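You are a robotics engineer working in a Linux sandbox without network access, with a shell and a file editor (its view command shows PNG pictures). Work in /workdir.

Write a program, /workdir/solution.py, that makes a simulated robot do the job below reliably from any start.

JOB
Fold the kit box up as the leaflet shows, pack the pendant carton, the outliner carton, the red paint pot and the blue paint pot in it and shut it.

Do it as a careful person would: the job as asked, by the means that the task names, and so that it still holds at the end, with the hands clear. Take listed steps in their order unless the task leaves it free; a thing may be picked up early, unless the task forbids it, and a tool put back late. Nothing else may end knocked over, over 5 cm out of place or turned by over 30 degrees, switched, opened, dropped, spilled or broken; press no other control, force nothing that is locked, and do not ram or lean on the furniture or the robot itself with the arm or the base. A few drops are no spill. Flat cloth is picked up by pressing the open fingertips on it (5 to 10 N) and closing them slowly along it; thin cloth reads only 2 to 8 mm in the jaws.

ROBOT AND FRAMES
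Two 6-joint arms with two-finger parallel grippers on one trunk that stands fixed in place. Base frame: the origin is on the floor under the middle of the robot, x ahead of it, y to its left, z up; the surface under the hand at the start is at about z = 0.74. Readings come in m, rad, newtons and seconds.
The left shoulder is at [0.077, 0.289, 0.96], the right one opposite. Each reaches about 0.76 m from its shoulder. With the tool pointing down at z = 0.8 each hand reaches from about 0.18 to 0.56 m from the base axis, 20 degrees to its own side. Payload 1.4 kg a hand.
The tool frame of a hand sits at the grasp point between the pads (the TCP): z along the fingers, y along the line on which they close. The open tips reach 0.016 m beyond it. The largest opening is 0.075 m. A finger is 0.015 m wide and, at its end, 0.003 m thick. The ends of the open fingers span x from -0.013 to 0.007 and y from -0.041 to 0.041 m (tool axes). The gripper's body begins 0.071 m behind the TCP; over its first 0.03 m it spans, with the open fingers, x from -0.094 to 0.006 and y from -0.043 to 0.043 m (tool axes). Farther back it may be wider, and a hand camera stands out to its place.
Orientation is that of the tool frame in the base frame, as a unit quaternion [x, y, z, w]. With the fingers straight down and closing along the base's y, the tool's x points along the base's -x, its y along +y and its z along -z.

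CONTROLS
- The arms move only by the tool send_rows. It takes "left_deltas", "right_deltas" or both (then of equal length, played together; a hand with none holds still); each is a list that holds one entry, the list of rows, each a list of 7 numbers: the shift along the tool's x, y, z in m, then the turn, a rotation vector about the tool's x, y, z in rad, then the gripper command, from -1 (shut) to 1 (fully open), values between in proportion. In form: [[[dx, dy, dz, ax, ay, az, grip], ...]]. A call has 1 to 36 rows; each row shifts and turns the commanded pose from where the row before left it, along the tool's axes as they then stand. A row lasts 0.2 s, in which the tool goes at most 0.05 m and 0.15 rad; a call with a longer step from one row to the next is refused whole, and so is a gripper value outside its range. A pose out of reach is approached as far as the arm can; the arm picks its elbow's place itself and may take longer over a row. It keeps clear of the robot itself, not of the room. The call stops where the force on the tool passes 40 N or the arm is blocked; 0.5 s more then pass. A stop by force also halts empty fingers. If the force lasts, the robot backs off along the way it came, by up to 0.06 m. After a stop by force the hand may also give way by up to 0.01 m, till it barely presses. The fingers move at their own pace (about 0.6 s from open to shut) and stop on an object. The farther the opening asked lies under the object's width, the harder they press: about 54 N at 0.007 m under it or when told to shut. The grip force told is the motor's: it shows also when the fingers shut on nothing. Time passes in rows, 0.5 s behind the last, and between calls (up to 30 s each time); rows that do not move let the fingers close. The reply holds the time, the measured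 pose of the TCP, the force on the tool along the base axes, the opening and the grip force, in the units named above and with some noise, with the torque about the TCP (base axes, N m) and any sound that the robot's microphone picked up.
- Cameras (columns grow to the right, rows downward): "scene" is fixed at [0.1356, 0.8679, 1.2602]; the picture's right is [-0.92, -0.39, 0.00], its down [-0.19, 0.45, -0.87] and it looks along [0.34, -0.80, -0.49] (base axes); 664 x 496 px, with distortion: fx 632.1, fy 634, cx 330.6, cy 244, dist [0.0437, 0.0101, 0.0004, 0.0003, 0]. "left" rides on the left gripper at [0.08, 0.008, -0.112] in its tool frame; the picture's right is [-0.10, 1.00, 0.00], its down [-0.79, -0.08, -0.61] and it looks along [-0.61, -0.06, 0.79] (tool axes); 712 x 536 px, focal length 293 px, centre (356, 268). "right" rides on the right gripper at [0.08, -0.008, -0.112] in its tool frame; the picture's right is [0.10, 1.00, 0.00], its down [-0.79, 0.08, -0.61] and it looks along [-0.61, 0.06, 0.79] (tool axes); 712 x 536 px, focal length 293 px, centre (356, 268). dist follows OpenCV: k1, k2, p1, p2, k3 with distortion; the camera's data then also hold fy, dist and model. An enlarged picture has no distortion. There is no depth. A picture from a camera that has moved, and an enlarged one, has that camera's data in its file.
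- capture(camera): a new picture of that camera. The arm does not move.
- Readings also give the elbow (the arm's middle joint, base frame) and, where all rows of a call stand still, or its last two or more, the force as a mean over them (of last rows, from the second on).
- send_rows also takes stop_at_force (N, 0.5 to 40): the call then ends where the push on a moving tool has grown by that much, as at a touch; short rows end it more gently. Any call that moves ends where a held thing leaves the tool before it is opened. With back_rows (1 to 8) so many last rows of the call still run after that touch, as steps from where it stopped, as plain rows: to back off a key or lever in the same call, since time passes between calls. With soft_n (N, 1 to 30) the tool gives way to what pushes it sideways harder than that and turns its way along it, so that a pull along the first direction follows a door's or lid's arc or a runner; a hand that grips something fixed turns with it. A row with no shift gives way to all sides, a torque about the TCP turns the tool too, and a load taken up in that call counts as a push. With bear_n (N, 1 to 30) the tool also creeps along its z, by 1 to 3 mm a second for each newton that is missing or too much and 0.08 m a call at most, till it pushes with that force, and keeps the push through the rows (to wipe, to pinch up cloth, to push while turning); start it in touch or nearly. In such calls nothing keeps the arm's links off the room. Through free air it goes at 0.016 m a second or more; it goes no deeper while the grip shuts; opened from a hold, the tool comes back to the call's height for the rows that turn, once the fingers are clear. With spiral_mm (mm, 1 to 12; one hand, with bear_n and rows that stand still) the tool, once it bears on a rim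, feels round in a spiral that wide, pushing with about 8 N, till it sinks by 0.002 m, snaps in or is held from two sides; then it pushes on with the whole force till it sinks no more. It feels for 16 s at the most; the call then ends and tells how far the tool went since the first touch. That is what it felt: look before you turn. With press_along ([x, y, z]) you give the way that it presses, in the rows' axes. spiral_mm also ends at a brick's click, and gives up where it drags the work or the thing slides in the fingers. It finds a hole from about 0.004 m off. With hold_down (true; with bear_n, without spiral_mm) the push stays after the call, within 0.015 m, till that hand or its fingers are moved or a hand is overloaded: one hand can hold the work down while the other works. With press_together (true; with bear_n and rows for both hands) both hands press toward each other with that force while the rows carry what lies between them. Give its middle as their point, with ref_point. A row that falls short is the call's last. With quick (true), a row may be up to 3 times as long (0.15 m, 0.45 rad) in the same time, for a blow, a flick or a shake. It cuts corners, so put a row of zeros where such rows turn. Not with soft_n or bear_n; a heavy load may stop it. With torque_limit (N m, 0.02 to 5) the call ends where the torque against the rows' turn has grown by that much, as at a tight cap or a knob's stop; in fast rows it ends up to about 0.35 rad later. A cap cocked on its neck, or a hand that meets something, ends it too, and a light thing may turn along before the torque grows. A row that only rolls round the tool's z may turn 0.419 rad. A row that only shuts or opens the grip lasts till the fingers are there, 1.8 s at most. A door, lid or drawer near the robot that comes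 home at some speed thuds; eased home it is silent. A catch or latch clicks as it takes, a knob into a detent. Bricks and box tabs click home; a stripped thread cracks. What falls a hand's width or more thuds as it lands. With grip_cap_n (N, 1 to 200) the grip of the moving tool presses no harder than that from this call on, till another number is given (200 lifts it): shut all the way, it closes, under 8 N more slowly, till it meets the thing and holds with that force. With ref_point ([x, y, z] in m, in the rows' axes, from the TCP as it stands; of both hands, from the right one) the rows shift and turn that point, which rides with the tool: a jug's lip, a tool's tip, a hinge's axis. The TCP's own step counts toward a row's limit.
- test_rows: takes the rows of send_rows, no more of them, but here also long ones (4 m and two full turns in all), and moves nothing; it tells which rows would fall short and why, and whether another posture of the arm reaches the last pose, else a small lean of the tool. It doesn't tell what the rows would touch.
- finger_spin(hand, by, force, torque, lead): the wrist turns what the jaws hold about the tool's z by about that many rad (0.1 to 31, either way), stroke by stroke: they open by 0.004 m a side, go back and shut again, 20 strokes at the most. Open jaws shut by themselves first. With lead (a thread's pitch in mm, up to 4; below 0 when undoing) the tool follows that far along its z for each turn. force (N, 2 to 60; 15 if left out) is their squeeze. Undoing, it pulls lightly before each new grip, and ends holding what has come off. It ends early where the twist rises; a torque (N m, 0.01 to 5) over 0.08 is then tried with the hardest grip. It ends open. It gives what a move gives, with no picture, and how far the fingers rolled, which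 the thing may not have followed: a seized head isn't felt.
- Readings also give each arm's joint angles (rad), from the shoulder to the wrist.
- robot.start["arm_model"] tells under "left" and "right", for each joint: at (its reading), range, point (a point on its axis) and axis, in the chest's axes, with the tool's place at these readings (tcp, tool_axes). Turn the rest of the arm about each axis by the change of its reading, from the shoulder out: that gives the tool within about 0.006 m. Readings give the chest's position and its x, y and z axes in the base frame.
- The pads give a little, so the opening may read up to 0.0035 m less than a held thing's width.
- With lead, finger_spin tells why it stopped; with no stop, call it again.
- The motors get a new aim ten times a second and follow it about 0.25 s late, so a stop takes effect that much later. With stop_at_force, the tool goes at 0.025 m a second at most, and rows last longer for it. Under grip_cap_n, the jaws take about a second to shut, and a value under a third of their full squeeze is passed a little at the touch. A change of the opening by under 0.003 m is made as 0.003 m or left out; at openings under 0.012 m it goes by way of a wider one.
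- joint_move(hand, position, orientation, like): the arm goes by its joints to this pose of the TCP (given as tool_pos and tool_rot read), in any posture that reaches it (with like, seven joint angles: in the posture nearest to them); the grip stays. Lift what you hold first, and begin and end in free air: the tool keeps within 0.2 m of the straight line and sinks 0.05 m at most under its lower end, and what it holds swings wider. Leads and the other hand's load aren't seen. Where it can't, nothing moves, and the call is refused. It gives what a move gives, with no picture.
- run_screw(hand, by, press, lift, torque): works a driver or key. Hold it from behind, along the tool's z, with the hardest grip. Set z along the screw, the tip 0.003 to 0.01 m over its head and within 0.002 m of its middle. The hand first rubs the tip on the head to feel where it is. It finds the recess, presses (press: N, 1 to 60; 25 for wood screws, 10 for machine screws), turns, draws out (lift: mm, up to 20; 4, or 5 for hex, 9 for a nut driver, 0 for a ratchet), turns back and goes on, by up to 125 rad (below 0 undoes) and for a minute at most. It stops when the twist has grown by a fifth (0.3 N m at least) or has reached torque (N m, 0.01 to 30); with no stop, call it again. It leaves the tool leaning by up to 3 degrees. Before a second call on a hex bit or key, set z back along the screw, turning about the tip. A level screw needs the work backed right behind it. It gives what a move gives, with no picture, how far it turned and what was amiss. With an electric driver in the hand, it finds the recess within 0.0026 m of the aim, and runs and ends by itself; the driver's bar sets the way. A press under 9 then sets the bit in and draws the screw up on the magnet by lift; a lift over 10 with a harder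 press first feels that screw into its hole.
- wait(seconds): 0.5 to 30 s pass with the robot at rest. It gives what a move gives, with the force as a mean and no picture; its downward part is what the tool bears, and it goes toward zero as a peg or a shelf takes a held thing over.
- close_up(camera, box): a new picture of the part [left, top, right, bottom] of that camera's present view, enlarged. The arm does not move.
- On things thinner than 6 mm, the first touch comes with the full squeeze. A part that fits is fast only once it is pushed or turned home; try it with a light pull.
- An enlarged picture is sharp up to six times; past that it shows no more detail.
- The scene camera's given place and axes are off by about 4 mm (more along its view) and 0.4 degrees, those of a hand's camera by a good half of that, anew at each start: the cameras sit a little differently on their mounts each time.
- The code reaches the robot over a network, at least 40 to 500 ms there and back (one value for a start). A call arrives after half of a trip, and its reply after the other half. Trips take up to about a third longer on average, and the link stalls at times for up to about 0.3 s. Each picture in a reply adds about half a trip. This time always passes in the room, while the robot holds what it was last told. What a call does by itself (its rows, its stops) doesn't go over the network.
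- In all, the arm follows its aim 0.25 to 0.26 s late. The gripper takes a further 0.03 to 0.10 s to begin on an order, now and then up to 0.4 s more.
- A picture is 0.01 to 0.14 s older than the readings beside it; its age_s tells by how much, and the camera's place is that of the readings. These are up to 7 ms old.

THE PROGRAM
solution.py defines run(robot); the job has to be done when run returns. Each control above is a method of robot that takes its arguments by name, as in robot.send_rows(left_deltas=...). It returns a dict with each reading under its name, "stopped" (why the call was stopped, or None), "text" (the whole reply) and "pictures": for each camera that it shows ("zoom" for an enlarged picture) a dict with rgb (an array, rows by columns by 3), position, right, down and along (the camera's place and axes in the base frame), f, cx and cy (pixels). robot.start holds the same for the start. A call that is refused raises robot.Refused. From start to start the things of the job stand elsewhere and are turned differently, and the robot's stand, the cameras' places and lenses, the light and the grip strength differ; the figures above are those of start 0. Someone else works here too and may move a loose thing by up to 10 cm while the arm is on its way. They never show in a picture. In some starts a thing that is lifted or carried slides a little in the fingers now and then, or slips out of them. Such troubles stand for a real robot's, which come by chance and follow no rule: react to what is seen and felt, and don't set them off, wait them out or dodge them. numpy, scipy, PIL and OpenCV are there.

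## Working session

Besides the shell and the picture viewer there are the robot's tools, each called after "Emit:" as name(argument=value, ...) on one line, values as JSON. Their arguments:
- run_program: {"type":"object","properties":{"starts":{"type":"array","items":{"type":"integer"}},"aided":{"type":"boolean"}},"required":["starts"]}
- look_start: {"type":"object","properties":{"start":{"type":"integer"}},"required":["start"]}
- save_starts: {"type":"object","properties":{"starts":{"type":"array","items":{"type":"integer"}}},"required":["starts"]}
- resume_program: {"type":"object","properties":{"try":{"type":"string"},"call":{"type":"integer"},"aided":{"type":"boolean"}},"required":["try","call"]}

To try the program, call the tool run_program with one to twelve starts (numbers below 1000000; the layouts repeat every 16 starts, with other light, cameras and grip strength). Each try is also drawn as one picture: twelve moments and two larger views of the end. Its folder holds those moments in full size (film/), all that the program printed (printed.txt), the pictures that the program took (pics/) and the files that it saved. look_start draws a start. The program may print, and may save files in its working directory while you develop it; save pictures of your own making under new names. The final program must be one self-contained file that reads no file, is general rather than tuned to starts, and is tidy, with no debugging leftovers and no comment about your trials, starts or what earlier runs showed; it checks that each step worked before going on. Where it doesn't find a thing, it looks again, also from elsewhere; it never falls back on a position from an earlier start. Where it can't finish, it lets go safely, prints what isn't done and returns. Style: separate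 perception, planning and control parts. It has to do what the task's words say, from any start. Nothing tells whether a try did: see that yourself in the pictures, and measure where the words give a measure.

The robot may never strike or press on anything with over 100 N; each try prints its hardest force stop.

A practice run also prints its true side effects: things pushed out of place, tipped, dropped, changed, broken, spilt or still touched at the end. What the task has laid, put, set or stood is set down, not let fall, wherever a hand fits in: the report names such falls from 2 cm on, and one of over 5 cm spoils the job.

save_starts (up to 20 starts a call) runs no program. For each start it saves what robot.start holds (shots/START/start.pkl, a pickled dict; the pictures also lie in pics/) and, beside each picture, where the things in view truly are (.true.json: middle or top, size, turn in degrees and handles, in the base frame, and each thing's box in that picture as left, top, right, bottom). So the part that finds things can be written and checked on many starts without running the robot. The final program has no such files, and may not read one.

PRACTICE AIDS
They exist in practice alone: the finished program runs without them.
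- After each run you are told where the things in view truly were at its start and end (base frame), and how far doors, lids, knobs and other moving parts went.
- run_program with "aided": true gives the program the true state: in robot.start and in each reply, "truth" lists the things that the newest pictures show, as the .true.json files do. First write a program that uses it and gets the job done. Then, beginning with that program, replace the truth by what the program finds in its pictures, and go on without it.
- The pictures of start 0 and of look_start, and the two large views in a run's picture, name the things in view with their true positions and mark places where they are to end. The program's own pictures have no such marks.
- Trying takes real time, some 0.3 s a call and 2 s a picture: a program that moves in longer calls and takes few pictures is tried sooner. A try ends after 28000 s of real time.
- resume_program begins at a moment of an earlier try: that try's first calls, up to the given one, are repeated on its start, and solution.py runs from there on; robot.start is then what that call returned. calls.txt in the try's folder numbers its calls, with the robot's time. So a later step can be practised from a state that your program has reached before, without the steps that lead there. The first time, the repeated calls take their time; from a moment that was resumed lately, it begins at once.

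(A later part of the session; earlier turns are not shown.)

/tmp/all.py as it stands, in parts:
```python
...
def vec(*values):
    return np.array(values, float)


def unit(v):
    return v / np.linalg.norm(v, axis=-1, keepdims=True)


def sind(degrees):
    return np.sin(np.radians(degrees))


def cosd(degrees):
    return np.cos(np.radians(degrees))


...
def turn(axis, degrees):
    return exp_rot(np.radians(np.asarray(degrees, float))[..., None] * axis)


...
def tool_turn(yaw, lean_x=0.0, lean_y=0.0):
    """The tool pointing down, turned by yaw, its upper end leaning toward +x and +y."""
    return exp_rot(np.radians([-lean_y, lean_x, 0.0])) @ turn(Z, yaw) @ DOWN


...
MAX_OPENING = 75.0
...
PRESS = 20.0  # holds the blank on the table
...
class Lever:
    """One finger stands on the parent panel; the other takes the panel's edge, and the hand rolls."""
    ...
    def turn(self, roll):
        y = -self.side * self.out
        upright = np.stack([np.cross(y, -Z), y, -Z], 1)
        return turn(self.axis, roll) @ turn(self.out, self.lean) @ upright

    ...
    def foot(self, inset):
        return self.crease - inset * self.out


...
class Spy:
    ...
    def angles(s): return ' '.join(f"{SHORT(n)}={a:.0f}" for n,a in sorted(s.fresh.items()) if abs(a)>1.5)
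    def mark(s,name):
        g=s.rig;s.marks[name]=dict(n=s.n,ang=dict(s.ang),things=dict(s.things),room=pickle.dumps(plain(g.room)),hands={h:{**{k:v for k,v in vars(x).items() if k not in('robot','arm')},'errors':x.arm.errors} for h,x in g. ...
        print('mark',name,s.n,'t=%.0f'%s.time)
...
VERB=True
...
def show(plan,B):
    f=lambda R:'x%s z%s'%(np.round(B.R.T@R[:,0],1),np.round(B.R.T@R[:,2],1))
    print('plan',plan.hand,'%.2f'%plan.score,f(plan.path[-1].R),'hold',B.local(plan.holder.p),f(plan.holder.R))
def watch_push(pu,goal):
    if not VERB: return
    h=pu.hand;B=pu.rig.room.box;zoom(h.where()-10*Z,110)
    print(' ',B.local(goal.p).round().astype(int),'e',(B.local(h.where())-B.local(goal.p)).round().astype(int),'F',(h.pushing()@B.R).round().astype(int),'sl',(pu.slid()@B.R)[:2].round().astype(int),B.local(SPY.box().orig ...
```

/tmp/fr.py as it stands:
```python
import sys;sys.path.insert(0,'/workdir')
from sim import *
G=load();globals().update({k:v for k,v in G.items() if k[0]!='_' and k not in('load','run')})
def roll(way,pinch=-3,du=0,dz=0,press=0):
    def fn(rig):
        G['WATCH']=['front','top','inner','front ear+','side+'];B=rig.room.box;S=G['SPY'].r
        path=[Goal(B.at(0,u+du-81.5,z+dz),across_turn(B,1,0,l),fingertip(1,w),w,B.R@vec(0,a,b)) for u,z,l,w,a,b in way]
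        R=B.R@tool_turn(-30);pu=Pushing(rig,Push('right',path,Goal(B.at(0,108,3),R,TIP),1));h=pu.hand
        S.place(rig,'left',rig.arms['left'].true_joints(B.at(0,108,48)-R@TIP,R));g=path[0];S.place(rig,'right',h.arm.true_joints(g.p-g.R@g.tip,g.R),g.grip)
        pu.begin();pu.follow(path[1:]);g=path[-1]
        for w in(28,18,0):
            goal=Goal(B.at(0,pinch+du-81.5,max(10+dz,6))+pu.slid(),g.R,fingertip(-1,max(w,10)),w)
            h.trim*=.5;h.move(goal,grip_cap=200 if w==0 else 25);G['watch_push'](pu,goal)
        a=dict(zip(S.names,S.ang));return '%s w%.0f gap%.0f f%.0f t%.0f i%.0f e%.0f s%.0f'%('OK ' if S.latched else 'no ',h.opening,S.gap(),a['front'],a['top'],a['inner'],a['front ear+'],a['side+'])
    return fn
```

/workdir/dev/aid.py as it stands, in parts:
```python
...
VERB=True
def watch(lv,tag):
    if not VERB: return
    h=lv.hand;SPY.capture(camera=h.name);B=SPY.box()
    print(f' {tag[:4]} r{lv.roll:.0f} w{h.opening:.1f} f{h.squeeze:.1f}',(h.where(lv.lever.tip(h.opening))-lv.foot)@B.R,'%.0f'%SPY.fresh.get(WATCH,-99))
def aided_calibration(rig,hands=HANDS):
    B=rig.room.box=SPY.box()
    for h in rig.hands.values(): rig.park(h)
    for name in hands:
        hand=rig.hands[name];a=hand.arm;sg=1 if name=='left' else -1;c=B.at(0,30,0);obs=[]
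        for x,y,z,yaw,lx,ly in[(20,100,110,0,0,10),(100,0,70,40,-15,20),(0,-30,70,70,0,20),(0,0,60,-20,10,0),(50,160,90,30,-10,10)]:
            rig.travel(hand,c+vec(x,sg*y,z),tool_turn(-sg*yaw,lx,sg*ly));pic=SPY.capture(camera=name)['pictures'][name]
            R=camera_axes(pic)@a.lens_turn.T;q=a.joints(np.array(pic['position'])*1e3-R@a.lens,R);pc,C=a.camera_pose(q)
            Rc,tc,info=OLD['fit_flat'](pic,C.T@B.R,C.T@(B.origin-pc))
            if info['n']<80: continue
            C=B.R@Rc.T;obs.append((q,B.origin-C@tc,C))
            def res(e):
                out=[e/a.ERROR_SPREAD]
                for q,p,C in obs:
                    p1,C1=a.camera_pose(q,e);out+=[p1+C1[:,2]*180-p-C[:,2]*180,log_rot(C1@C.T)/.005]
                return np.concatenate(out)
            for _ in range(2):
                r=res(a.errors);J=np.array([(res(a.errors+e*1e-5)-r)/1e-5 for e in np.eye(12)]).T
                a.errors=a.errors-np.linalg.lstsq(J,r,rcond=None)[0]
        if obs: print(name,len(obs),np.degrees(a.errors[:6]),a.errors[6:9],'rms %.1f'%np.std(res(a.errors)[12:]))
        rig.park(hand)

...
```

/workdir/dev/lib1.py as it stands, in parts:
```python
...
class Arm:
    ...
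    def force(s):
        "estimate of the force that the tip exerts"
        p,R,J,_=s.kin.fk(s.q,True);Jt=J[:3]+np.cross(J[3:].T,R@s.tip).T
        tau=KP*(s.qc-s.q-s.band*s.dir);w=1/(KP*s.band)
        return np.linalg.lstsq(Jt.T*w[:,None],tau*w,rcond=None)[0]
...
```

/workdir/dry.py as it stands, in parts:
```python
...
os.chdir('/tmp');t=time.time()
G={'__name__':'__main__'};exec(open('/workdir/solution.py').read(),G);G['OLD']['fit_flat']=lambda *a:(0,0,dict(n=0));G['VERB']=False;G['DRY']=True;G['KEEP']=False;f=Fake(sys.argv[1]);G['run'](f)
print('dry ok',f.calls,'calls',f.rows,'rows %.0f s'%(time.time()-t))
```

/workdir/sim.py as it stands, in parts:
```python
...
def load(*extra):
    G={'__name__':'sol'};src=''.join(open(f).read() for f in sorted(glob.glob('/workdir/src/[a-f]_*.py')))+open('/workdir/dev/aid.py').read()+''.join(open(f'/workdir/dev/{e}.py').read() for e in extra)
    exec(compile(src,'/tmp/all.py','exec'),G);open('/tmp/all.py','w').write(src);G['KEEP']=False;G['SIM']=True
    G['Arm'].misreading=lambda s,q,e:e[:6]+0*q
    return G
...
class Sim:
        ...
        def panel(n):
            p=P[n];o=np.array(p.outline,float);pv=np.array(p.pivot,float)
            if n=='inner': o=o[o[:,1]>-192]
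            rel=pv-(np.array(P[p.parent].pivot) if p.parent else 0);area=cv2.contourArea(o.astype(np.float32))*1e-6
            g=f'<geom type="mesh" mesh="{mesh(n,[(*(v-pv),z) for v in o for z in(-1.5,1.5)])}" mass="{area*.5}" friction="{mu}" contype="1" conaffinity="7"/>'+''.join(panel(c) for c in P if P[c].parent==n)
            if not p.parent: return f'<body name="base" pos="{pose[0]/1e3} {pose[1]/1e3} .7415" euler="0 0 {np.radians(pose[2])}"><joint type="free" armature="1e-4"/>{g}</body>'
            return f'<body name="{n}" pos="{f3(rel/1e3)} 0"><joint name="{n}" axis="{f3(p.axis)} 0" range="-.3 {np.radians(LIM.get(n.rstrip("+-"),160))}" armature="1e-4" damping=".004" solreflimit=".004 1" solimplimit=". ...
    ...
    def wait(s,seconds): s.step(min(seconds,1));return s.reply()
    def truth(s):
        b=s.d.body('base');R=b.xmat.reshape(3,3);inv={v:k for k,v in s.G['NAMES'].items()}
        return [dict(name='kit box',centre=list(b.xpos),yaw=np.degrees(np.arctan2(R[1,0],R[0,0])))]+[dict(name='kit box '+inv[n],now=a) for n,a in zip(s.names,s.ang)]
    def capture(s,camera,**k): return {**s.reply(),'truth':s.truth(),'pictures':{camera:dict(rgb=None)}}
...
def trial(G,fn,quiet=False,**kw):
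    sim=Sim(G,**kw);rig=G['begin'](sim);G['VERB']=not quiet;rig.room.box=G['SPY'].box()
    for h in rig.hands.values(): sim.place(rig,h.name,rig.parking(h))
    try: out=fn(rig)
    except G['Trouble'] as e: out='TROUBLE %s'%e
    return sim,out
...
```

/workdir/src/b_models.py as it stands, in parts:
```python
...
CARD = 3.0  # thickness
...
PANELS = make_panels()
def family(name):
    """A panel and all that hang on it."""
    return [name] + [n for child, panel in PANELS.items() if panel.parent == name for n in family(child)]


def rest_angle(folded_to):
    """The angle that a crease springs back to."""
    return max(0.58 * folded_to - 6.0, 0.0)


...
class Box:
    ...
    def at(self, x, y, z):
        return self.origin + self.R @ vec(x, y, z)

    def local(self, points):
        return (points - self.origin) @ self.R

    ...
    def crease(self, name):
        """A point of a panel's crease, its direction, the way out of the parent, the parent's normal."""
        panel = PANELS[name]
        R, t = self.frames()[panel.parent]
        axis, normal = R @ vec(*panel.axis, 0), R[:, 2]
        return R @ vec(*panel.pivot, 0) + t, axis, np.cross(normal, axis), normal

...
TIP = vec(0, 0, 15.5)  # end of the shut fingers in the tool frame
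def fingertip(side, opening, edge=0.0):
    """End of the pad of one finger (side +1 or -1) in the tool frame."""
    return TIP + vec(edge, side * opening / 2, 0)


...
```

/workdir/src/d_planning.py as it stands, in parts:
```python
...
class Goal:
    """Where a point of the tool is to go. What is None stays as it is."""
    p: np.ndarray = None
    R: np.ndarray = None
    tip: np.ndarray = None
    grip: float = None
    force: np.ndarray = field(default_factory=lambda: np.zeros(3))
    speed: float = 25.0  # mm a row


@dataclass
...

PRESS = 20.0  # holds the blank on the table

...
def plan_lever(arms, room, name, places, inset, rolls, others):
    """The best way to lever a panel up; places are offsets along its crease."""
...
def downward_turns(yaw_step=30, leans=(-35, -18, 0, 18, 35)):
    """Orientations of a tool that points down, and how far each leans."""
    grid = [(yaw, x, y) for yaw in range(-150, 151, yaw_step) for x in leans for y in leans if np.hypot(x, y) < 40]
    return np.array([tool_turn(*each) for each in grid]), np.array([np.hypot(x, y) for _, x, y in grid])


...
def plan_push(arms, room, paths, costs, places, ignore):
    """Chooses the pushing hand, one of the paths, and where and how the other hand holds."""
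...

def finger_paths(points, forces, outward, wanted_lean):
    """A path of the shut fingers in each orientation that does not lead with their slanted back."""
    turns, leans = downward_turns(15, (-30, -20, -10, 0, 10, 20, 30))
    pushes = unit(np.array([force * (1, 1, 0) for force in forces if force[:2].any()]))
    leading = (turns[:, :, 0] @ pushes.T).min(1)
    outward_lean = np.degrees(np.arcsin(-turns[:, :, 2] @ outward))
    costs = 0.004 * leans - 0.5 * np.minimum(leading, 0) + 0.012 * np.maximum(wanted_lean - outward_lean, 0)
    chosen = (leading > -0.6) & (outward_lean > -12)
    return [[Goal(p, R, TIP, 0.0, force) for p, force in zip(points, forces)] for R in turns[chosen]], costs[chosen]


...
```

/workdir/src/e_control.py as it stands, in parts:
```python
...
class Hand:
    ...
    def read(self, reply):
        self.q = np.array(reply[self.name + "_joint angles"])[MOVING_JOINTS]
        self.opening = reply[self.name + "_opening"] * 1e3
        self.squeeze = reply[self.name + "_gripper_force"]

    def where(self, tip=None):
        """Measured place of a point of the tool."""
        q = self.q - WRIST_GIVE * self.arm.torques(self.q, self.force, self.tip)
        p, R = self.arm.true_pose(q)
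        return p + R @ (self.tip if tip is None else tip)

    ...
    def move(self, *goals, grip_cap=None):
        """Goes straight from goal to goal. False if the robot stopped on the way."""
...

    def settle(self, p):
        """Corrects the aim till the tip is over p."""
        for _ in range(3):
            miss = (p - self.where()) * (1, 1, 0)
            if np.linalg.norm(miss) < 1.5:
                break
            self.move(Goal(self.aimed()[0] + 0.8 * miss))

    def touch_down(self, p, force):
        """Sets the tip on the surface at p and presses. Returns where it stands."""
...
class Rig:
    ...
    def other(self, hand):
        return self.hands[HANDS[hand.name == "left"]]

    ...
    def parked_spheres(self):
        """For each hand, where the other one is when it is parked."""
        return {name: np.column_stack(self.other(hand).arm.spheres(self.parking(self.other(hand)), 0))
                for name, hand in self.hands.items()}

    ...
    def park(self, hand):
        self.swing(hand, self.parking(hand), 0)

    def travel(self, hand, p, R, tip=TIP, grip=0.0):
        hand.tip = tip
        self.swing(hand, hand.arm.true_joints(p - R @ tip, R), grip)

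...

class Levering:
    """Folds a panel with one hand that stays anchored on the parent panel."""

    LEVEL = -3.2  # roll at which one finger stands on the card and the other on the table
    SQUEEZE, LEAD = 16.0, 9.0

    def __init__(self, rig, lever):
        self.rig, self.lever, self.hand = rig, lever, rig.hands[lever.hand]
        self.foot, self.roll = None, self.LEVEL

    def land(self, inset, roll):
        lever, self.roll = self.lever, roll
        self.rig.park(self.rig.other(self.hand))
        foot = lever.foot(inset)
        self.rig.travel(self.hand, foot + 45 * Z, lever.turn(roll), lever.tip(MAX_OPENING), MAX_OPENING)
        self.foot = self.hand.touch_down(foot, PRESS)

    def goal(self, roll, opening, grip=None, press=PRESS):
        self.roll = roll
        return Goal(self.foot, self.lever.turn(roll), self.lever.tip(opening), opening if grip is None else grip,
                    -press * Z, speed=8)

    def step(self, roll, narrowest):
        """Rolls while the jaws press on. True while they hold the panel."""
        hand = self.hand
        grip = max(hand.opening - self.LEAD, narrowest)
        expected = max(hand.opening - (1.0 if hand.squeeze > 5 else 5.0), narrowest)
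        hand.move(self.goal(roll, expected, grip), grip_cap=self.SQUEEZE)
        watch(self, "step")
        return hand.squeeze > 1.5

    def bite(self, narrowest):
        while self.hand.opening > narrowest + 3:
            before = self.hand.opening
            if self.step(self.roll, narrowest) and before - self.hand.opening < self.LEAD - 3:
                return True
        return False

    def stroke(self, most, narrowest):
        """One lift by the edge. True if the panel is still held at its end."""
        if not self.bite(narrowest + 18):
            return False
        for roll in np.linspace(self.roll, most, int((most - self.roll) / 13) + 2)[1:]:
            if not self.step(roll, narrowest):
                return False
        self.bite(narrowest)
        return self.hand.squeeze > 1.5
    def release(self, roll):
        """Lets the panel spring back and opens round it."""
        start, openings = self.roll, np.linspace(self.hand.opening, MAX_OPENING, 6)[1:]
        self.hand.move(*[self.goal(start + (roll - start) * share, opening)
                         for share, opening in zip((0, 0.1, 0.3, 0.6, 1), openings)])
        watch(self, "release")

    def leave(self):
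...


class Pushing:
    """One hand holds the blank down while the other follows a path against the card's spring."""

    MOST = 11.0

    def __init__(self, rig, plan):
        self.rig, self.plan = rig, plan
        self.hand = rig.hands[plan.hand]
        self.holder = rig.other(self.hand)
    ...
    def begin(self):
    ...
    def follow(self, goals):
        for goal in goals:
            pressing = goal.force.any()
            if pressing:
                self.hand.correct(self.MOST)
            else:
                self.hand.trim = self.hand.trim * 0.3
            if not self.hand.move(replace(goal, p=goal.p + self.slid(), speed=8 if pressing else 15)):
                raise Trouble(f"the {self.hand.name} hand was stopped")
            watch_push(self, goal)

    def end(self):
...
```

```bash
cd /workdir
python3 - <<'E'
s=open('src/d_planning.py').read()
s=s.replace("    speed: float = 25.0  # mm a row\n","    speed: float = 25.0  # mm a row\n    dwell: float = 0.0  # seconds; a crease that is held for a while springs back less\n")
i=s.index('def finger_paths');s=s[:i]+'''def finger_paths(way, outward, wanted_lean):
    """A way of the shut fingers in each orientation that does not lead with their slanted back."""
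    turns, leans = downward_turns(15, (-30, -20, -10, 0, 10, 20, 30))
    pushes = unit(np.array([goal.force * (1, 1, 0) for goal in way if goal.force[:2].any()]))
    leading = (turns[:, :, 0] @ pushes.T).min(1)
    outward_lean = np.degrees(np.arcsin(-turns[:, :, 2] @ outward))
    costs = 0.004 * leans - 0.5 * np.minimum(leading, 0) + 0.012 * np.maximum(wanted_lean - outward_lean, 0)
    chosen = (leading > -0.6) & (outward_lean > -12)
    return [[replace(goal, R=R, tip=TIP, grip=0.0) for goal in way] for R in turns[chosen]], costs[chosen]


def plan_ear(arms, room, name):
    """A fingertip lifts the side by its ear and sweeps round the ear's crease. At the front, where
    the ear has to stay square, it folds farther, waits, and then rights the side again."""
    box, side, end = room.box, 1 if name[-1] == "+" else -1, 1 if name.startswith("back") else -1
    slope = box.angles["side" + name[-1]]
    edge, low = 76.5 + 53 * cosd(slope), max(53 * sind(slope) - 40, 6)

    def goal(x, y, z, force=(0, 0, 0), dwell=0.0):
        return Goal(box.at(side * x, end * y, z), force=box.R @ (vec(*force) * (side, end, 1)), dwell=dwell)

    def sweep(angle, push=1.0, dwell=0.0):
        return goal(80 - 39 * sind(angle) + 5 * cosd(angle), 78 + 36 * cosd(angle) + 5 * sind(angle), 20,
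                    (-push * cosd(angle), -push * sind(angle), 0), dwell)

    way = [goal(edge + 22, 118, 85), goal(edge + 22, 118, low), goal(edge + 6, 118, low),
           goal(84, 118, 20, (-0.7, 0, 0.5))] + [sweep(angle) for angle in (25, 50, 75, 100, 120, 135)]
    if end < 0:
        way += [sweep(152, dwell=12), sweep(120, 0)]
    way += [goal(36, 78, 20), goal(30, 92, 45), goal(30, 92, 100)]
    paths, costs = finger_paths(way, side * box.R[:, 0], 0)
    if end < 0:
        righting = [goal(116, 60, 100), goal(116, 60, 42), goal(95, 60, 42), goal(80, 60, 42, (-1.2, 0, 0)),
                    goal(102, 60, 46), goal(102, 60, 100)]
        paths = [path + [replace(path[0], p=each.p, force=each.force) for each in righting] for path in paths]
    places = [box.at(x, end * y, CARD) for y in (-40, -70, -108) for x in (0, -side * 35, side * 35)]
    return plan_push(arms, room, paths, costs, np.array(places), [name])


def plan_fold(arms, room, name, depth, place, last, dwell, places):
    """A fingertip takes the raised edge of a panel whose parent lies on the table, and pushes it over."""
    pivot, _, out, _ = room.box.crease(name)
    pivot = pivot + place * room.box.R[:, :2] @ np.abs(PANELS[name].axis)
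    first = room.box.angles[name]

    def tip(angle):
        under = np.clip((100 - angle) / 30, 0, 1)  # the edge rests on the finger's shaft, later the tip on the face
        radius = depth - 13 * (1 - under)
        return (pivot + (radius * cosd(angle) + 4 * sind(angle)) * out
                + max(radius * sind(angle) - 2 * cosd(angle) * (1 - under) - 14 * under, 2) * Z)

    start = tip(first) + 16 * out - min(6, (tip(first) - pivot)[2] - 2) * Z
    way = [Goal(start * (1, 1, 0) + (pivot[2] + depth + 35) * Z), Goal(start)]
    for angle in np.linspace(first, last, int((last - first) / 17) + 2)[1:]:
        way.append(Goal(tip(angle), force=min(4.0, 1 + (angle - first) / 15) * (cosd(angle) * Z - sind(angle) * out)))
    way[-1].dwell, back = dwell, rest_angle(last)
    way += [Goal(tip((last + back) / 2)), Goal(tip(back) + 14 * out), Goal(tip(back) + 18 * out + 55 * Z)]
    paths, costs = finger_paths(way, out, min(60 - first, 30))
    return plan_push(arms, room, paths, costs, np.array([room.box.at(x, y, CARD) for x, y in places]), family(name))


def plan_across(arms, room, way, places, ignore):
    """Plans a way in the box's middle plane with the jaws closing along it. A row of the way holds y, z,
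    the lean toward +y, the opening, the finger that is meant (+1, -1, 0 for their middle), the force
    along y and z, and the dwell."""
    box, variants = room.box, list(itertools.product((1, -1), (-20, -10, 0, 10, 20)))
    paths = [[Goal(box.at(0, y, z), box.R @ tool_turn(90 - 90 * side, aside, lean), fingertip(side * finger, opening),
                   opening, box.R @ vec(0, along, upward), dwell=dwell)
              for y, z, lean, opening, finger, along, upward, dwell in way] for side, aside in variants]
    return plan_push(arms, room, paths, np.array([0.006 * abs(aside) for _, aside in variants]),
                     np.array([box.at(x, y, CARD) for x, y in places]), ignore)


def on_inner_wall(wall, slope, reach, above=0.0):
    """y and z of a point of the inner wall, with the front wall and the inner wall at these slopes."""
    return (-81.5 - 59.8 * cosd(wall) - reach * cosd(slope) - above * sind(slope),
            CARD / 2 + 59.8 * sind(wall) + reach * sind(slope) - above * cosd(slope))


FRONT_PARTS = family("front") + ["front ear+", "front ear-"]


def plan_raise(arms, room):
    """The jaws take the inner wall and lift the front wall by it."""
    first = room.box.angles["top"] + room.box.angles["inner"]

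    def row(wall, slope, reach, opening, force=0.0, dwell=0.0):
        return (*on_inner_wall(wall, slope, reach), slope - 90, opening, 0, force * sind(wall), force * cosd(wall), dwell)

    taken = max(first, 58)
    way = [row(0, taken, 85, 44), row(0, taken, 22, 44), row(0, taken, 22, 0)]
    way += [row(wall, taken + wall * 0.65, 22, 0, 3) for wall in (15, 30, 45, 60)]
    way += [row(75, taken + 50, 22, 0, 2.5, 6), row(44, first + 42, 22, 0), row(44, first + 42, 22, 44),
            row(44, first + 42, 80, 44)]
    return plan_across(arms, room, way, [(x, y) for y in (25, 45) for x in (0, -30, 30)], FRONT_PARTS)


def plan_roll(arms, room):
    """One finger pushes the front wall upright and rolls the inner wall over; then the jaws pinch both."""
    wall, knee = room.box.angles["front"], room.box.angles["top"] + room.box.angles["inner"]

    def row(wall, knee, opening, force, above=3.0):
        slope = wall + knee
        return (*on_inner_wall(wall, slope, 36, above), np.interp(slope, (190, 250), (-20, -2)), opening, 1,
                force * np.interp(slope, (100, 180, 240), (1, 0, -0.3)), force * np.interp(slope, (100, 160), (0, -1)), 0)

    y, z, *rest = start = row(wall, knee, 55, 0, 18)
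    way = [(y, z + 45, *rest), start, row(wall + 12, knee + 2, 55, 1), row(70, knee + 2, 55, 1.5),
           row(85, knee + 2, 55, 2), row(91, knee + 8, 55, 2.5), row(91, 75, 55, 2.5), row(91, 92, 55, 3.5),
           row(91, 112, 52, 4), row(90, 135, 46, 4), row(88, 155, 38, 4)]
    way += [(-78, 15, -2, 24, 0, 0, 0, 0), (-78, 15, -2, 0, 0, 0, 0, 0)]
    return plan_across(arms, room, way, [(x, y) for y in (65, 108, 160) for x in (0, -35, 35)], FRONT_PARTS)
'''
open('src/d_planning.py','w').write(s)
s=open('src/b_models.py').read()
s=s.replace('''    """The angle that a crease springs back to."""
    return max(0.58 * folded_to - 6.0, 0.0)''','''    """The angle that a crease springs back to after it was held for a while."""
    return 0.6 * folded_to''')
open('src/b_models.py','w').write(s)
s=open('src/e_control.py').read()
s=s.replace('''            watch_push(self, goal)
''','''            if goal.dwell:
                self.hand.wait(goal.dwell)
            watch_push(self, goal)
''').replace('''    def settle(self, p):''','''    def wait(self, seconds):
        self.read(self.robot.wait(seconds=seconds))

    def settle(self, p):''')
open('src/e_control.py','w').write(s)
E
cat > dev/e15.py <<'E'
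def push(rig,plan,verb=False):
    global VERB
    V=VERB;VERB=V and verb;show(plan,rig.room.box);pu=Pushing(rig,plan);pu.begin();pu.follow(plan.path[1:]);pu.end();VERB=V
    truth(rig);print(SPY.angles());return pu
def sides(rig):
    global WATCH
    for name,s in(('side+',1),('side-',-1)):
        WATCH=[name];B=truth(rig)
        plans=[plan_fold(rig.arms,rig.room,name,53,pl,138,16,[(x*s,y) for y in(60*e,108*e) for x in(0,-35,35)]) for e in(1,-1) for pl in(0,-30*e)]
        push(rig,max(plans,key=lambda p:p.score))
    SPY.mark('sides')
def knee(rig):
    global WATCH
    WATCH=name='inner';truth(rig)
    lever,score=plan_lever(rig.arms,rig.room,name,(0,-12,12),1,{42:.6,36:.5,30:.2,25:0},rig.parked_spheres())
    print(name,lever.hand,rig.room.box.local(lever.crease),lever.side,lever.lean,lever.most,'%.2f'%score)
    lv=Levering(rig,lever);lv.land(1,lv.LEVEL);print('foot',rig.room.box.local(lv.foot))
    for k in range(6):
        held=lv.stroke(22 if k==0 else lever.most,15);w=lv.hand.opening
        lv.release(lv.LEVEL)
        if held and w<22: break
    lv.leave();truth(rig);print(SPY.angles());SPY.mark('knee')
def ears(rig):
    global WATCH
    for name in('back ear+','back ear-','front ear+','front ear-'):
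        WATCH=[name,'side'+name[-1]];B=truth(rig)
        push(rig,plan_ear(rig.arms,rig.room,name),name=='front ear-')
    SPY.mark('ears')
def front(rig):
    global WATCH
    WATCH=['front','top','inner','front ear+','front ear-','side+','side-'];B=truth(rig)
    push(rig,plan_raise(rig.arms,rig.room),True);SPY.mark('raised')
def roll(rig):
    global WATCH
    WATCH=['front','top','inner','front ear+','front ear-','side+','side-'];B=truth(rig)
    plan=plan_roll(rig.arms,rig.room);show(plan,B)
    pu=Pushing(rig,plan);pu.begin();pu.follow(plan.path[1:]);h=pu.hand;print('w %.1f f %.1f'%(h.opening,h.squeeze))
    h.move(Goal(),grip_cap=200);watch_push(pu,plan.path[-1]);print('w %.1f f %.1f'%(h.opening,h.squeeze))
    pu.end();SPY.mark('pinched');return pu
def main(rig):
    sides(rig);knee(rig);ears(rig);front(rig);roll(rig)
E
cat > t/t5.py <<'E'
import sys;sys.path.insert(0,'/workdir')
from sim import *
G=load('e15')
mxfor=lambda r:(r+7*.876)/(.52+.48*.1236)
def fn(rig): G['knee'](rig);G['ears'](rig);G['front'](rig);G['roll'](rig)
sim,out=trial(G,fn,state={'side+':(150,80),'side-':(150,80)},mu=.5);print(out)
E
cd t; time python3 t5.py
```

```text
inner right [  -0.  -141.3    3. ] 1 20 42 1.52
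foot [   1.2 -139.4    4.4]
 step r-3 w65.9 f0.7 [-1.6 -4.4 -1.7] 0
 step r-3 w56.9 f0.3 [-1.6 -5.6 -1.7] 1
 step r-3 w49.4 f10.7 [-1.6 -6.5 -1.7] 1
 step r-3 w47.8 f16.0 [-1.5 -7.9 -1.6] 2
 step r9 w44.6 f16.0 [ -1.5 -10.4  -0.8] 12
 step r22 w35.0 f0.0 [ -2.5 -13.2  -0.7] 1
 rele r-3 w74.9 f0.0 [ -2.2 -12.3  -1.7] 2
 step r-3 w65.8 f0.0 [ -2.3 -12.   -1.7] 2
 step r-3 w56.8 f0.0 [ -2.3 -12.   -1.8] 2
 step r-3 w47.7 f0.0 [ -2.4 -11.8  -1.8] 2
 step r-3 w41.0 f16.0 [ -2.3 -13.7  -1.7] 2
 step r-3 w33.0 f0.0 [ -2.3 -16.8  -1.7] 2
 rele r-3 w74.8 f0.0 [ -2.  -15.5  -1.7] 2
 step r-3 w65.7 f0.0 [ -2.  -15.1  -1.6] 2
 step r-3 w56.6 f0.0 [ -2.  -15.   -1.7] 2
 step r-3 w47.5 f0.0 [ -2.1 -14.8  -1.7] 2
 step r-3 w39.1 f4.6 [ -2.  -15.5  -1.7] 2
 step r-3 w32.9 f0.0 [ -2.  -16.6  -1.7] 2
 rele r-3 w74.8 f0.0 [ -1.8 -15.5  -1.7] 2
 step r-3 w65.7 f0.0 [ -1.9 -15.1  -1.6] 2
 step r-3 w56.6 f0.0 [ -1.9 -15.   -1.7] 2
 step r-3 w47.5 f0.0 [ -1.9 -14.8  -1.7] 2
 step r-3 w39.0 f3.7 [ -1.9 -15.3  -1.8] 2
 step r-3 w32.9 f0.0 [ -1.8 -16.4  -1.7] 2
 rele r-3 w74.8 f0.0 [ -1.7 -15.3  -1.7] 2
 step r-3 w65.7 f0.0 [ -1.7 -14.9  -1.6] 2
 step r-3 w56.6 f0.0 [ -1.7 -14.8  -1.7] 2
 step r-3 w47.5 f0.0 [ -1.8 -14.6  -1.7] 2
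 step r-3 w39.0 f3.2 [ -1.8 -15.   -1.8] 2
 step r-3 w32.9 f0.0 [ -1.7 -16.   -1.7] 2
 rele r-3 w74.8 f0.0 [ -1.5 -15.   -1.7] 2
 step r-3 w65.7 f0.0 [ -1.6 -14.6  -1.6] 2
 step r-3 w56.6 f0.0 [ -1.6 -14.5  -1.7] 2
 step r-3 w47.5 f0.0 [ -1.7 -14.3  -1.7] 2
 step r-3 w39.0 f3.2 [ -1.7 -14.7  -1.8] 2
 step r-3 w32.9 f0.0 [ -1.6 -15.8  -1.7] 2
 rele r-3 w74.8 f0.0 [ -1.4 -14.8  -1.7] 2
inner=4 s+=75 s-=75
mark knee 81 t=46
plan left 0.90 x[-0.6 -0.8  0.2] z[-0.  -0.2 -1. ] hold [  0. -70.   3.] x[-0.8  0.6  0. ] z[ 0.  0. -1.]
be+=71 inner=5 s+=76 s-=73
plan left 0.74 x[-0.3 -0.9  0.3] z[ 0.1 -0.4 -0.9] hold [  0. -40.   3.] x[-0.6 -0.8  0. ] z[ 0.  0. -1.]
be+=70 be-=74 inner=5 s+=74 s-=76
plan right 0.68 x[-0.2  1.   0. ] z[ 0.  0. -1.] hold [ -0. 108.   3.] x[-0.5 -0.8 -0.2] z[ 0.3 -0.  -1. ]
be+=68 be-=72 fe+=80 inner=5 s+=80 s-=73
plan right 0.63 x[-0.4  0.9  0. ] z[ 0.  0. -1.] hold [35. 40.  3.] x[-0.4  0.9 -0.3] z[-0.  -0.3 -1. ]
  [-114 -118   11] e [0 1 1] F [ 0  0 -1] sl [0 0] [0 0] fe-=0 s-=73
  [ -98 -118   11] e [-3  0  1] F [ 0  0 -1] sl [0 0] [0 0] fe-=6 s-=75
  [ -84 -118   20] e [0 1 0] F [ 1  0 -1] sl [0 0] [0 0] fe-=14 s-=84
  [ -68 -113   20] e [-1  0  0] F [ 1  0 -2] sl [0 0] [0 0] fe-=26 s-=92
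  [ -53 -105   20] e [-2 -1  0] F [ 1  1 -2] sl [0 0] [0 0] fe-=56 s-=92
  [-44 -92  20] e [-7 -4  0] F [ 1  2 -3] sl [0 0] [0 0] fe-=76 s-=92
  [-41 -77  20] e [-3 -1 -1] F [ 1  1 -2] sl [0 0] [0 0] fe-=107 s-=91
  [-44 -64  20] e [0 0 0] F [ 1  1 -2] sl [0 0] [0 0] fe-=125 s-=86
  [-49 -56  20] e [1 1 0] F [ 0  1 -2] sl [0 0] [0 0] fe-=139 s-=82
  [-57 -49  20] e [ 3  3 -1] F [ 0  0 -1] sl [0 0] [0 0] fe-=153 s-=76
  [-44 -64  20] e [2 2 0] F [ 0  0 -1] sl [0 0] [0 0] fe-=122 s-=76
  [-36 -78  20] e [ 2  2 -1] F [0 0 0] sl [0 0] [0 0] fe-=102 s-=76
  [-30 -92  45] e [-1  1 -1] F [0 0 0] sl [0 0] [0 0] fe-=85 s-=76
  [-30 -92 100] e [ 0  1 -1] F [0 0 0] sl [0 0] [0 0] fe-=83 s-=75
  [-116  -60  100] e [-1  0  0] F [0 0 0] sl [0 0] [0 0] fe-=83 s-=75
  [-116  -60   42] e [0 1 1] F [ 0  0 -1] sl [0 0] [0 0] fe-=83 s-=75
  [-95 -60  42] e [-3  1  2] F [ 1  0 -1] sl [0 0] [0 0] fe-=83 s-=80
  [-80 -60  42] e [-6  1  2] F [ 3  0 -2] sl [0 0] [0 0] fe-=83 s-=92
  [-102  -60   46] e [-1  2  0] F [ 0  0 -1] sl [0 0] [0 0] fe-=83 s-=81
  [-102  -60  100] e [-2  2 -1] F [ 0  0 -1] sl [0 0] [0 0] fe-=83 s-=80
be+=67 be-=70 fe+=78 fe-=82 inner=5 s+=75 s-=80
mark ears 202 t=202
plan right 0.77 x[-1.  0.  0.] z[-0.   0.7 -0.7] hold [ 0. 45.  3.] x[-0.8  0.4 -0.5] z[ 0.3 -0.6 -0.8]
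  [   0 -153   20] e [0 0 2] F [0 0 0] sl [0 0] [ 3 -4] front=0 top=0 inner=5 fe+=77 fe-=82 s+=74 s-=78
  [   0 -153   20] e [0 0 1] F [0 0 0] sl [0 0] [ 3 -4] front=0 top=0 inner=5 fe+=77 fe-=82 s+=74 s-=78
  [   0 -148   37] e [2 8 7] F [0 0 0] sl [0 0] [ 3 -4] front=0 top=0 inner=5 fe+=77 fe-=82 s+=74 s-=78
  [   0 -138   53] e [2 6 2] F [0 0 0] sl [0 0] [ 3 -4] front=0 top=0 inner=5 fe+=77 fe-=82 s+=74 s-=78
  [   0 -125   66] e [3 5 2] F [0 0 0] sl [0 0] [ 3 -4] front=0 top=0 inner=5 fe+=77 fe-=81 s+=74 s-=77
  [   0 -109   75] e [2 4 0] F [0 0 0] sl [0 0] [ 3 -4] front=0 top=0 inner=5 fe+=77 fe-=81 s+=74 s-=77
  [  0 -90  80] e [ 1  0 -2] F [0 0 0] sl [0 0] [ 3 -4] front=0 top=0 inner=5 fe+=77 fe-=81 s+=74 s-=77
  [   0 -140   59] e [-2 -3 -2] F [0 0 0] sl [0 0] [ 3 -4] front=0 top=0 inner=5 fe+=77 fe-=81 s+=74 s-=77
  [   0 -140   59] e [-1 -2 -1] F [0 0 0] sl [0 0] [ 3 -4] front=0 top=0 inner=5 fe+=77 fe-=81 s+=74 s-=77
  [   0 -179  101] e [-1  0 -2] F [0 0 0] sl [0 0] [ 3 -4] front=0 top=0 inner=5 fe+=77 fe-=81 s+=73 s-=77
be+=66 be-=69 fe+=77 fe-=81 inner=5 s+=73 s-=76
mark raised 231 t=232Traceback (most recent call last):
  File "/workdir/t/t5.py", line 6, in <module>
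    sim,out=trial(G,fn,state={'side+':(150,80),'side-':(150,80)},mu=.5);print(out)
            ~~~~~^^^^^^^^^^^^^^^^^^^^^^^^^^^^^^^^^^^^^^^^^^^^^^^^^^^^^^
  File "/workdir/sim.py", line 107, in trial
    try: out=fn(rig)
             ~~^^^^^
  File "/workdir/t/t5.py", line 5, in fn
    def fn(rig): G['knee'](rig);G['ears'](rig);G['front'](rig);G['roll'](rig)
                                                               ~~~~~~~~~^^^^^
  File "/tmp/all.py", line 1062, in roll
    plan=plan_roll(rig.arms,rig.room);show(plan,B)
                                      ~~~~^^^^^^^^
  File "/tmp/all.py", line 1022, in show
    print('plan',plan.hand,'%.2f'%plan.score,f(plan.path[-1].R),'hold',B.local(plan.holder.p),f(plan.holder.R))
                                               ~~~~~~~~~^^^^
IndexError: list index out of range

real	0m27.594s
user	0m32.595s
sys	0m1.067s
```

```bash
cd /workdir; python3 - <<'E'
s=open('src/e_control.py').read()
i=s.index('class Levering');j=s.index('class Pushing')
s=s[:i]+'''class Levering:
    """Starts a fold with one hand that stays anchored on the parent panel."""

    LEVEL = -3.2  # roll at which one finger stands on the card and the other on the table
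    SQUEEZE, INWARD, SLACK = 12.0, 3.0, 9.0

    def __init__(self, rig, lever):
        self.rig, self.lever, self.hand = rig, lever, rig.hands[lever.hand]
        self.foot = None

    def goal(self, roll, opening, grip, pressing=1.0):
        force = -pressing * (PRESS * Z + self.INWARD * self.lever.out)
        return Goal(self.foot, self.lever.turn(roll), self.lever.tip(opening), grip, force, speed=8)

    def lift(self, inset, span, dwell):
        """Bites the edge, which is span away from the anchor, and rolls. True if the jaws kept it."""
        lever, hand, wide = self.lever, self.hand, min(span + self.SLACK, MAX_OPENING)
        self.rig.park(self.rig.other(hand))
        self.rig.travel(hand, lever.foot(inset) + 45 * Z, lever.turn(self.LEVEL), lever.tip(wide), wide)
        self.foot = hand.touch_down(lever.foot(inset), PRESS)
        hand.move(self.goal(self.LEVEL, wide, wide))
        hand.move(self.goal(self.LEVEL, span, span - 12), grip_cap=self.SQUEEZE)
        roll = self.LEVEL
        watch(self, roll)
        for roll in np.linspace(self.LEVEL, lever.most, 4)[1:]:
            hand.move(self.goal(roll, hand.opening - 1, hand.opening - 12))
            watch(self, roll)
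            if hand.squeeze < 2:
                break
        held = hand.squeeze > 2
        if held:
            hand.wait(dwell)
        opening = hand.opening
        hand.move(self.goal(roll, opening + 6, opening + 6), self.goal(roll * 0.7, wide, wide),
                  self.goal(roll * 0.7, wide, wide, 0), Goal(self.foot + 50 * Z, speed=12))
        return held


'''+s[j:]
open('src/e_control.py','w').write(s)
s=open('dev/aid.py').read()
i=s.index('def watch(lv');j=s.index('def aided_cal')
s=s[:i]+'''def watch(lv,roll):
    if not VERB: return
    h=lv.hand;SPY.capture(camera=h.name);B=SPY.box()
    print(f' r{roll:.0f} w{h.opening:.1f} f{h.squeeze:.1f}',(h.where(lv.lever.tip(h.opening))-lv.foot)@B.R,' '.join('%.0f'%SPY.fresh.get(w,-99) for w in WATCH))
'''+s[j:]
open('dev/aid.py','w').write(s)
E
cat > t/t6.py <<'E'
import sys;sys.path.insert(0,'/workdir')
from sim import *
from multiprocessing import Pool
G=load();globals().update({k:v for k,v in G.items() if k[0]!='_' and k not in('load','run')})
def f(c):
    (name,inset,depth,S,b,P,most),k=c;r=np.random.default_rng(k)
    def fn(rig):
        G['WATCH']=[name];Levering.SQUEEZE=S;Levering.INWARD=b;G['PRESS']=P
        B=rig.room.box=replace(rig.room.box,origin=rig.room.box.origin+r.uniform(-2.5,2.5,3)*(1,1,.6))
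        pv,ax,out,_=B.crease(name);lever=Lever('right',pv+1.5*Z,ax,out,*({'inner':(1,10),'side+':(-1,0)}[name]),most)
        lv=Levering(rig,lever);lv.LEVEL+=r.uniform(-1.5,1.5);held=lv.lift(inset,inset+depth,1);s=G['SPY'].r
        return '%s%.0f'%('' if held else '!',s.mx[s.names.index(name)])+('/%.0f'%s.mx[s.names.index('top')] if name=='inner' else '')
    return trial(G,fn,quiet=k>=0 and len(sys.argv)<2,muf=r.uniform(.55,.8),seed=k,err=1,mu=.5)[1]
if __name__=='__main__':
  for p in[(n,i,d,S,b,P,30) for n,i,d in(('inner',3,49.7),('side+',12,53)) for S,b,P in((12,3,20),(16,3,20),(9,3,20),(12,0,20),(12,5,24),(14,4,26))]:
    with Pool(2) as P: print(p,*P.map(f,[(p,k) for k in range(10)]),flush=True)
E
cd t; time python3 t6.py
```

```text
('inner', 3, 49.7, 12, 3, 20, 30) 29/4 31/3 32/10 30/7 30/5 30/5 !29/4 30/5 !25/4 !27/5
('inner', 3, 49.7, 16, 3, 20, 30) 29/3 !20/2 !31/2 !19/3 !29/4 30/4 !18/3 !27/4 !14/3 !19/5
('inner', 3, 49.7, 9, 3, 20, 30) 29/6 31/3 28/12 29/11 29/7 29/8 29/5 30/8 !28/4 27/6
('inner', 3, 49.7, 12, 0, 20, 30) 29/4 !26/2 32/7 !30/3 !30/4 31/4 !25/3 !31/4 !17/4 !24/5
('inner', 3, 49.7, 12, 5, 24, 30) 30/3 31/1 33/11 32/12 31/4 31/5 31/2 31/5 !30/2 !30/4
('inner', 3, 49.7, 14, 4, 26, 30) 31/1 !31/0 34/10 32/11 !31/2 31/3 !31/1 31/2 !24/1 !30/2
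('side+', 12, 53, 12, 3, 20, 30) TROUBLE the right hand cannot reach where it has to go TROUBLE the right hand cannot reach where it has to go TROUBLE the right hand cannot reach where it has to go TROUBLE the right hand cannot reach where it has to go TROUBLE the right hand cannot reach where it has to go TROUBLE the right hand cannot reach where it has to go TROUBLE the right hand cannot reach where it has to go TROUBLE the right hand cannot reach where it has to go TROUBLE the right hand cannot reach where it has to go TROUBLE the right hand cannot reach where it has to go
('side+', 12, 53, 16, 3, 20, 30) TROUBLE the right hand cannot reach where it has to go TROUBLE the right hand cannot reach where it has to go TROUBLE the right hand cannot reach where it has to go TROUBLE the right hand cannot reach where it has to go TROUBLE the right hand cannot reach where it has to go TROUBLE the right hand cannot reach where it has to go TROUBLE the right hand cannot reach where it has to go TROUBLE the right hand cannot reach where it has to go TROUBLE the right hand cannot reach where it has to go TROUBLE the right hand cannot reach where it has to go
('side+', 12, 53, 9, 3, 20, 30) TROUBLE the right hand cannot reach where it has to go TROUBLE the right hand cannot reach where it has to go TROUBLE the right hand cannot reach where it has to go TROUBLE the right hand cannot reach where it has to go TROUBLE the right hand cannot reach where it has to go TROUBLE the right hand cannot reach where it has to go TROUBLE the right hand cannot reach where it has to go TROUBLE the right hand cannot reach where it has to go TROUBLE the right hand cannot reach where it has to go TROUBLE the right hand cannot reach where it has to go
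('side+', 12, 53, 12, 0, 20, 30) TROUBLE the right hand cannot reach where it has to go TROUBLE the right hand cannot reach where it has to go TROUBLE the right hand cannot reach where it has to go TROUBLE the right hand cannot reach where it has to go TROUBLE the right hand cannot reach where it has to go TROUBLE the right hand cannot reach where it has to go TROUBLE the right hand cannot reach where it has to go TROUBLE the right hand cannot reach where it has to go TROUBLE the right hand cannot reach where it has to go TROUBLE the right hand cannot reach where it has to go
('side+', 12, 53, 12, 5, 24, 30) TROUBLE the right hand cannot reach where it has to go TROUBLE the right hand cannot reach where it has to go TROUBLE the right hand cannot reach where it has to go TROUBLE the right hand cannot reach where it has to go TROUBLE the right hand cannot reach where it has to go TROUBLE the right hand cannot reach where it has to go TROUBLE the right hand cannot reach where it has to go TROUBLE the right hand cannot reach where it has to go TROUBLE the right hand cannot reach where it has to go TROUBLE the right hand cannot reach where it has to go
('side+', 12, 53, 14, 4, 26, 30) TROUBLE the right hand cannot reach where it has to go TROUBLE the right hand cannot reach where it has to go TROUBLE the right hand cannot reach where it has to go TROUBLE the right hand cannot reach where it has to go TROUBLE the right hand cannot reach where it has to go TROUBLE the right hand cannot reach where it has to go TROUBLE the right hand cannot reach where it has to go TROUBLE the right hand cannot reach where it has to go TROUBLE the right hand cannot reach where it has to go TROUBLE the right hand cannot reach where it has to go
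real	1m2.446s
user	1m44.598s
sys	0m0.454s
```

```bash
cd /workdir; sed -i 's/SQUEEZE, INWARD, SLACK = 12.0, 3.0, 9.0/SQUEEZE, INWARD, SLACK = 11.0, 4.0, 9.0/' src/e_control.py; sed -i 's/^PRESS = 20.0/PRESS = 24.0/' src/d_planning.py
python3 - <<'E'
s=open('dev/e15.py').read()
i=s.index('def sides');j=s.index('def ears')
s=s[:i]+'''def lift(rig,name,places,inset,depth):
    truth(rig)
    lever,score=plan_lever(rig.arms,rig.room,name,places,inset,{36:.5,30:.3,25:0},rig.parked_spheres())
    print(name,lever.hand,rig.room.box.local(lever.crease),lever.side,lever.lean,lever.most,'%.2f'%score)
    lv=Levering(rig,lever);held=lv.lift(inset,inset+depth,8);print(held,'foot',rig.room.box.local(lv.foot));truth(rig);print(SPY.angles())
def sides(rig):
    global WATCH
    for name,s in(('side+',1),('side-',-1)):
        WATCH=[name];lift(rig,name,(-50,-25,0,25,50),11,53)
        plans=[plan_fold(rig.arms,rig.room,name,53,pl,138,16,[(x*s,y) for y in(60*e,108*e) for x in(0,-35,35)]) for e in(1,-1) for pl in(0,-30*e)]
        push(rig,max(plans,key=lambda p:p.score),s>0)
    SPY.mark('sides')
def knee(rig):
    global WATCH
    WATCH=['inner','top','front'];lift(rig,'inner',(0,-12,12),3,49.7)
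    plans=[plan_fold(rig.arms,rig.room,'inner',49.7,pl,92,8,[(x,y) for y in(-100,-115) for x in(0,-30,30,-55,55)]) for pl in(0,-40,40)]
    push(rig,max(plans,key=lambda p:p.score),True);SPY.mark('knee')
'''+s[j:]
open('dev/e15.py','w').write(s)
E
cat > t/t5.py <<'E'
import sys;sys.path.insert(0,'/workdir')
from sim import *
G=load('e15')
sim,out=trial(G,G['main'],mu=.5,quiet=True);print(out)
E
cd t; time python3 t5.py
```

```text
side+ left [76.5 25.   3. ] -1 0 36 1.50
True foot [65.3 24.2  4. ]
s+=11
plan left 0.62 x[-0.3 -0.9  0.4] z[-0.2 -0.3 -0.9] hold [   0. -108.    3.] x[-0.8  0.6  0. ] z[ 0.  0. -1.]
s+=13
side- left [-76.5  25.    3. ] 1 -10 30 1.22
True foot [-65.6  24.6   4.2]
s+=13 s-=10
plan left 0.51 x[0.1 1.  0. ] z[ 0.  0. -1.] hold [  -0. -108.    3.] x[-1.   0.1  0. ] z[ 0.   0.3 -1. ]
s+=13 s-=59
mark sides 69 t=109
inner right [ -12.  -141.3    3. ] 1 0 36 1.50
True foot [ -11.2 -137.5    3.7]
inner=13 s+=13 s-=56
plan right 0.87 x[-0.9  0.5  0.1] z[ 0.2  0.5 -0.9] hold [   0. -100.    3.] x[-1. -0.  0.] z[ 0.  0. -1.]
inner=41 s+=13 s-=54
mark knee 101 t=157
plan left 0.92 x[-0.5 -0.8  0.3] z[ 0.  -0.3 -0.9] hold [  0. -40.   3.] x[-0.9  0.5  0. ] z[ 0.  0. -1.]
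be+=4 inner=38 s+=13 s-=53
plan right -0.27 x[ 0.1 -1.  -0.1] z[ 0.4  0.2 -0.9] hold [ 35. -40.   3.] x[-0.8 -0.6  0. ] z[ 0.  0. -1.]
be+=4 be-=80 inner=37 s+=13 s-=50
plan right 0.48 x[-0.1  1.  -0.1] z[ 0.2 -0.1 -1. ] hold [-35.  40.   3.] x[ 0.4  0.9 -0. ] z[ 0.3 -0.1 -1. ]
be+=4 be-=78 fe+=42 inner=37 s+=39 s-=52
plan right 0.91 x[0.1 0.9 0.3] z[ 0.3  0.2 -0.9] hold [-0. 40.  3.] x[-0.9  0.4  0. ] z[ 0.  0. -1.]
be+=4 be-=76 fe+=40 fe-=77 inner=36 s+=39 s-=59
mark ears 203 t=321
plan right 0.86 x[-1. -0.  0.] z[ 0.   0.2 -1. ] hold [30. 25.  3.] x[-0.8 -0.5  0.1] z[ 0.1 -0.4 -0.9]
be+=4 be-=75 fe+=40 fe-=76 inner=45 s+=39 s-=56
mark raised 222 t=351
plan right 1.00 x[-1.  0.  0.] z[-0.  0. -1.] hold [ 0. 65.  3.] x[-0.8 -0.6  0. ] z[ 0.  0. -1.]
w -0.0 f 0.0
w -0.0 f 0.0
mark pinched 242 t=377
None
real	0m52.189s
user	1m7.824s
sys	0m3.046s
```

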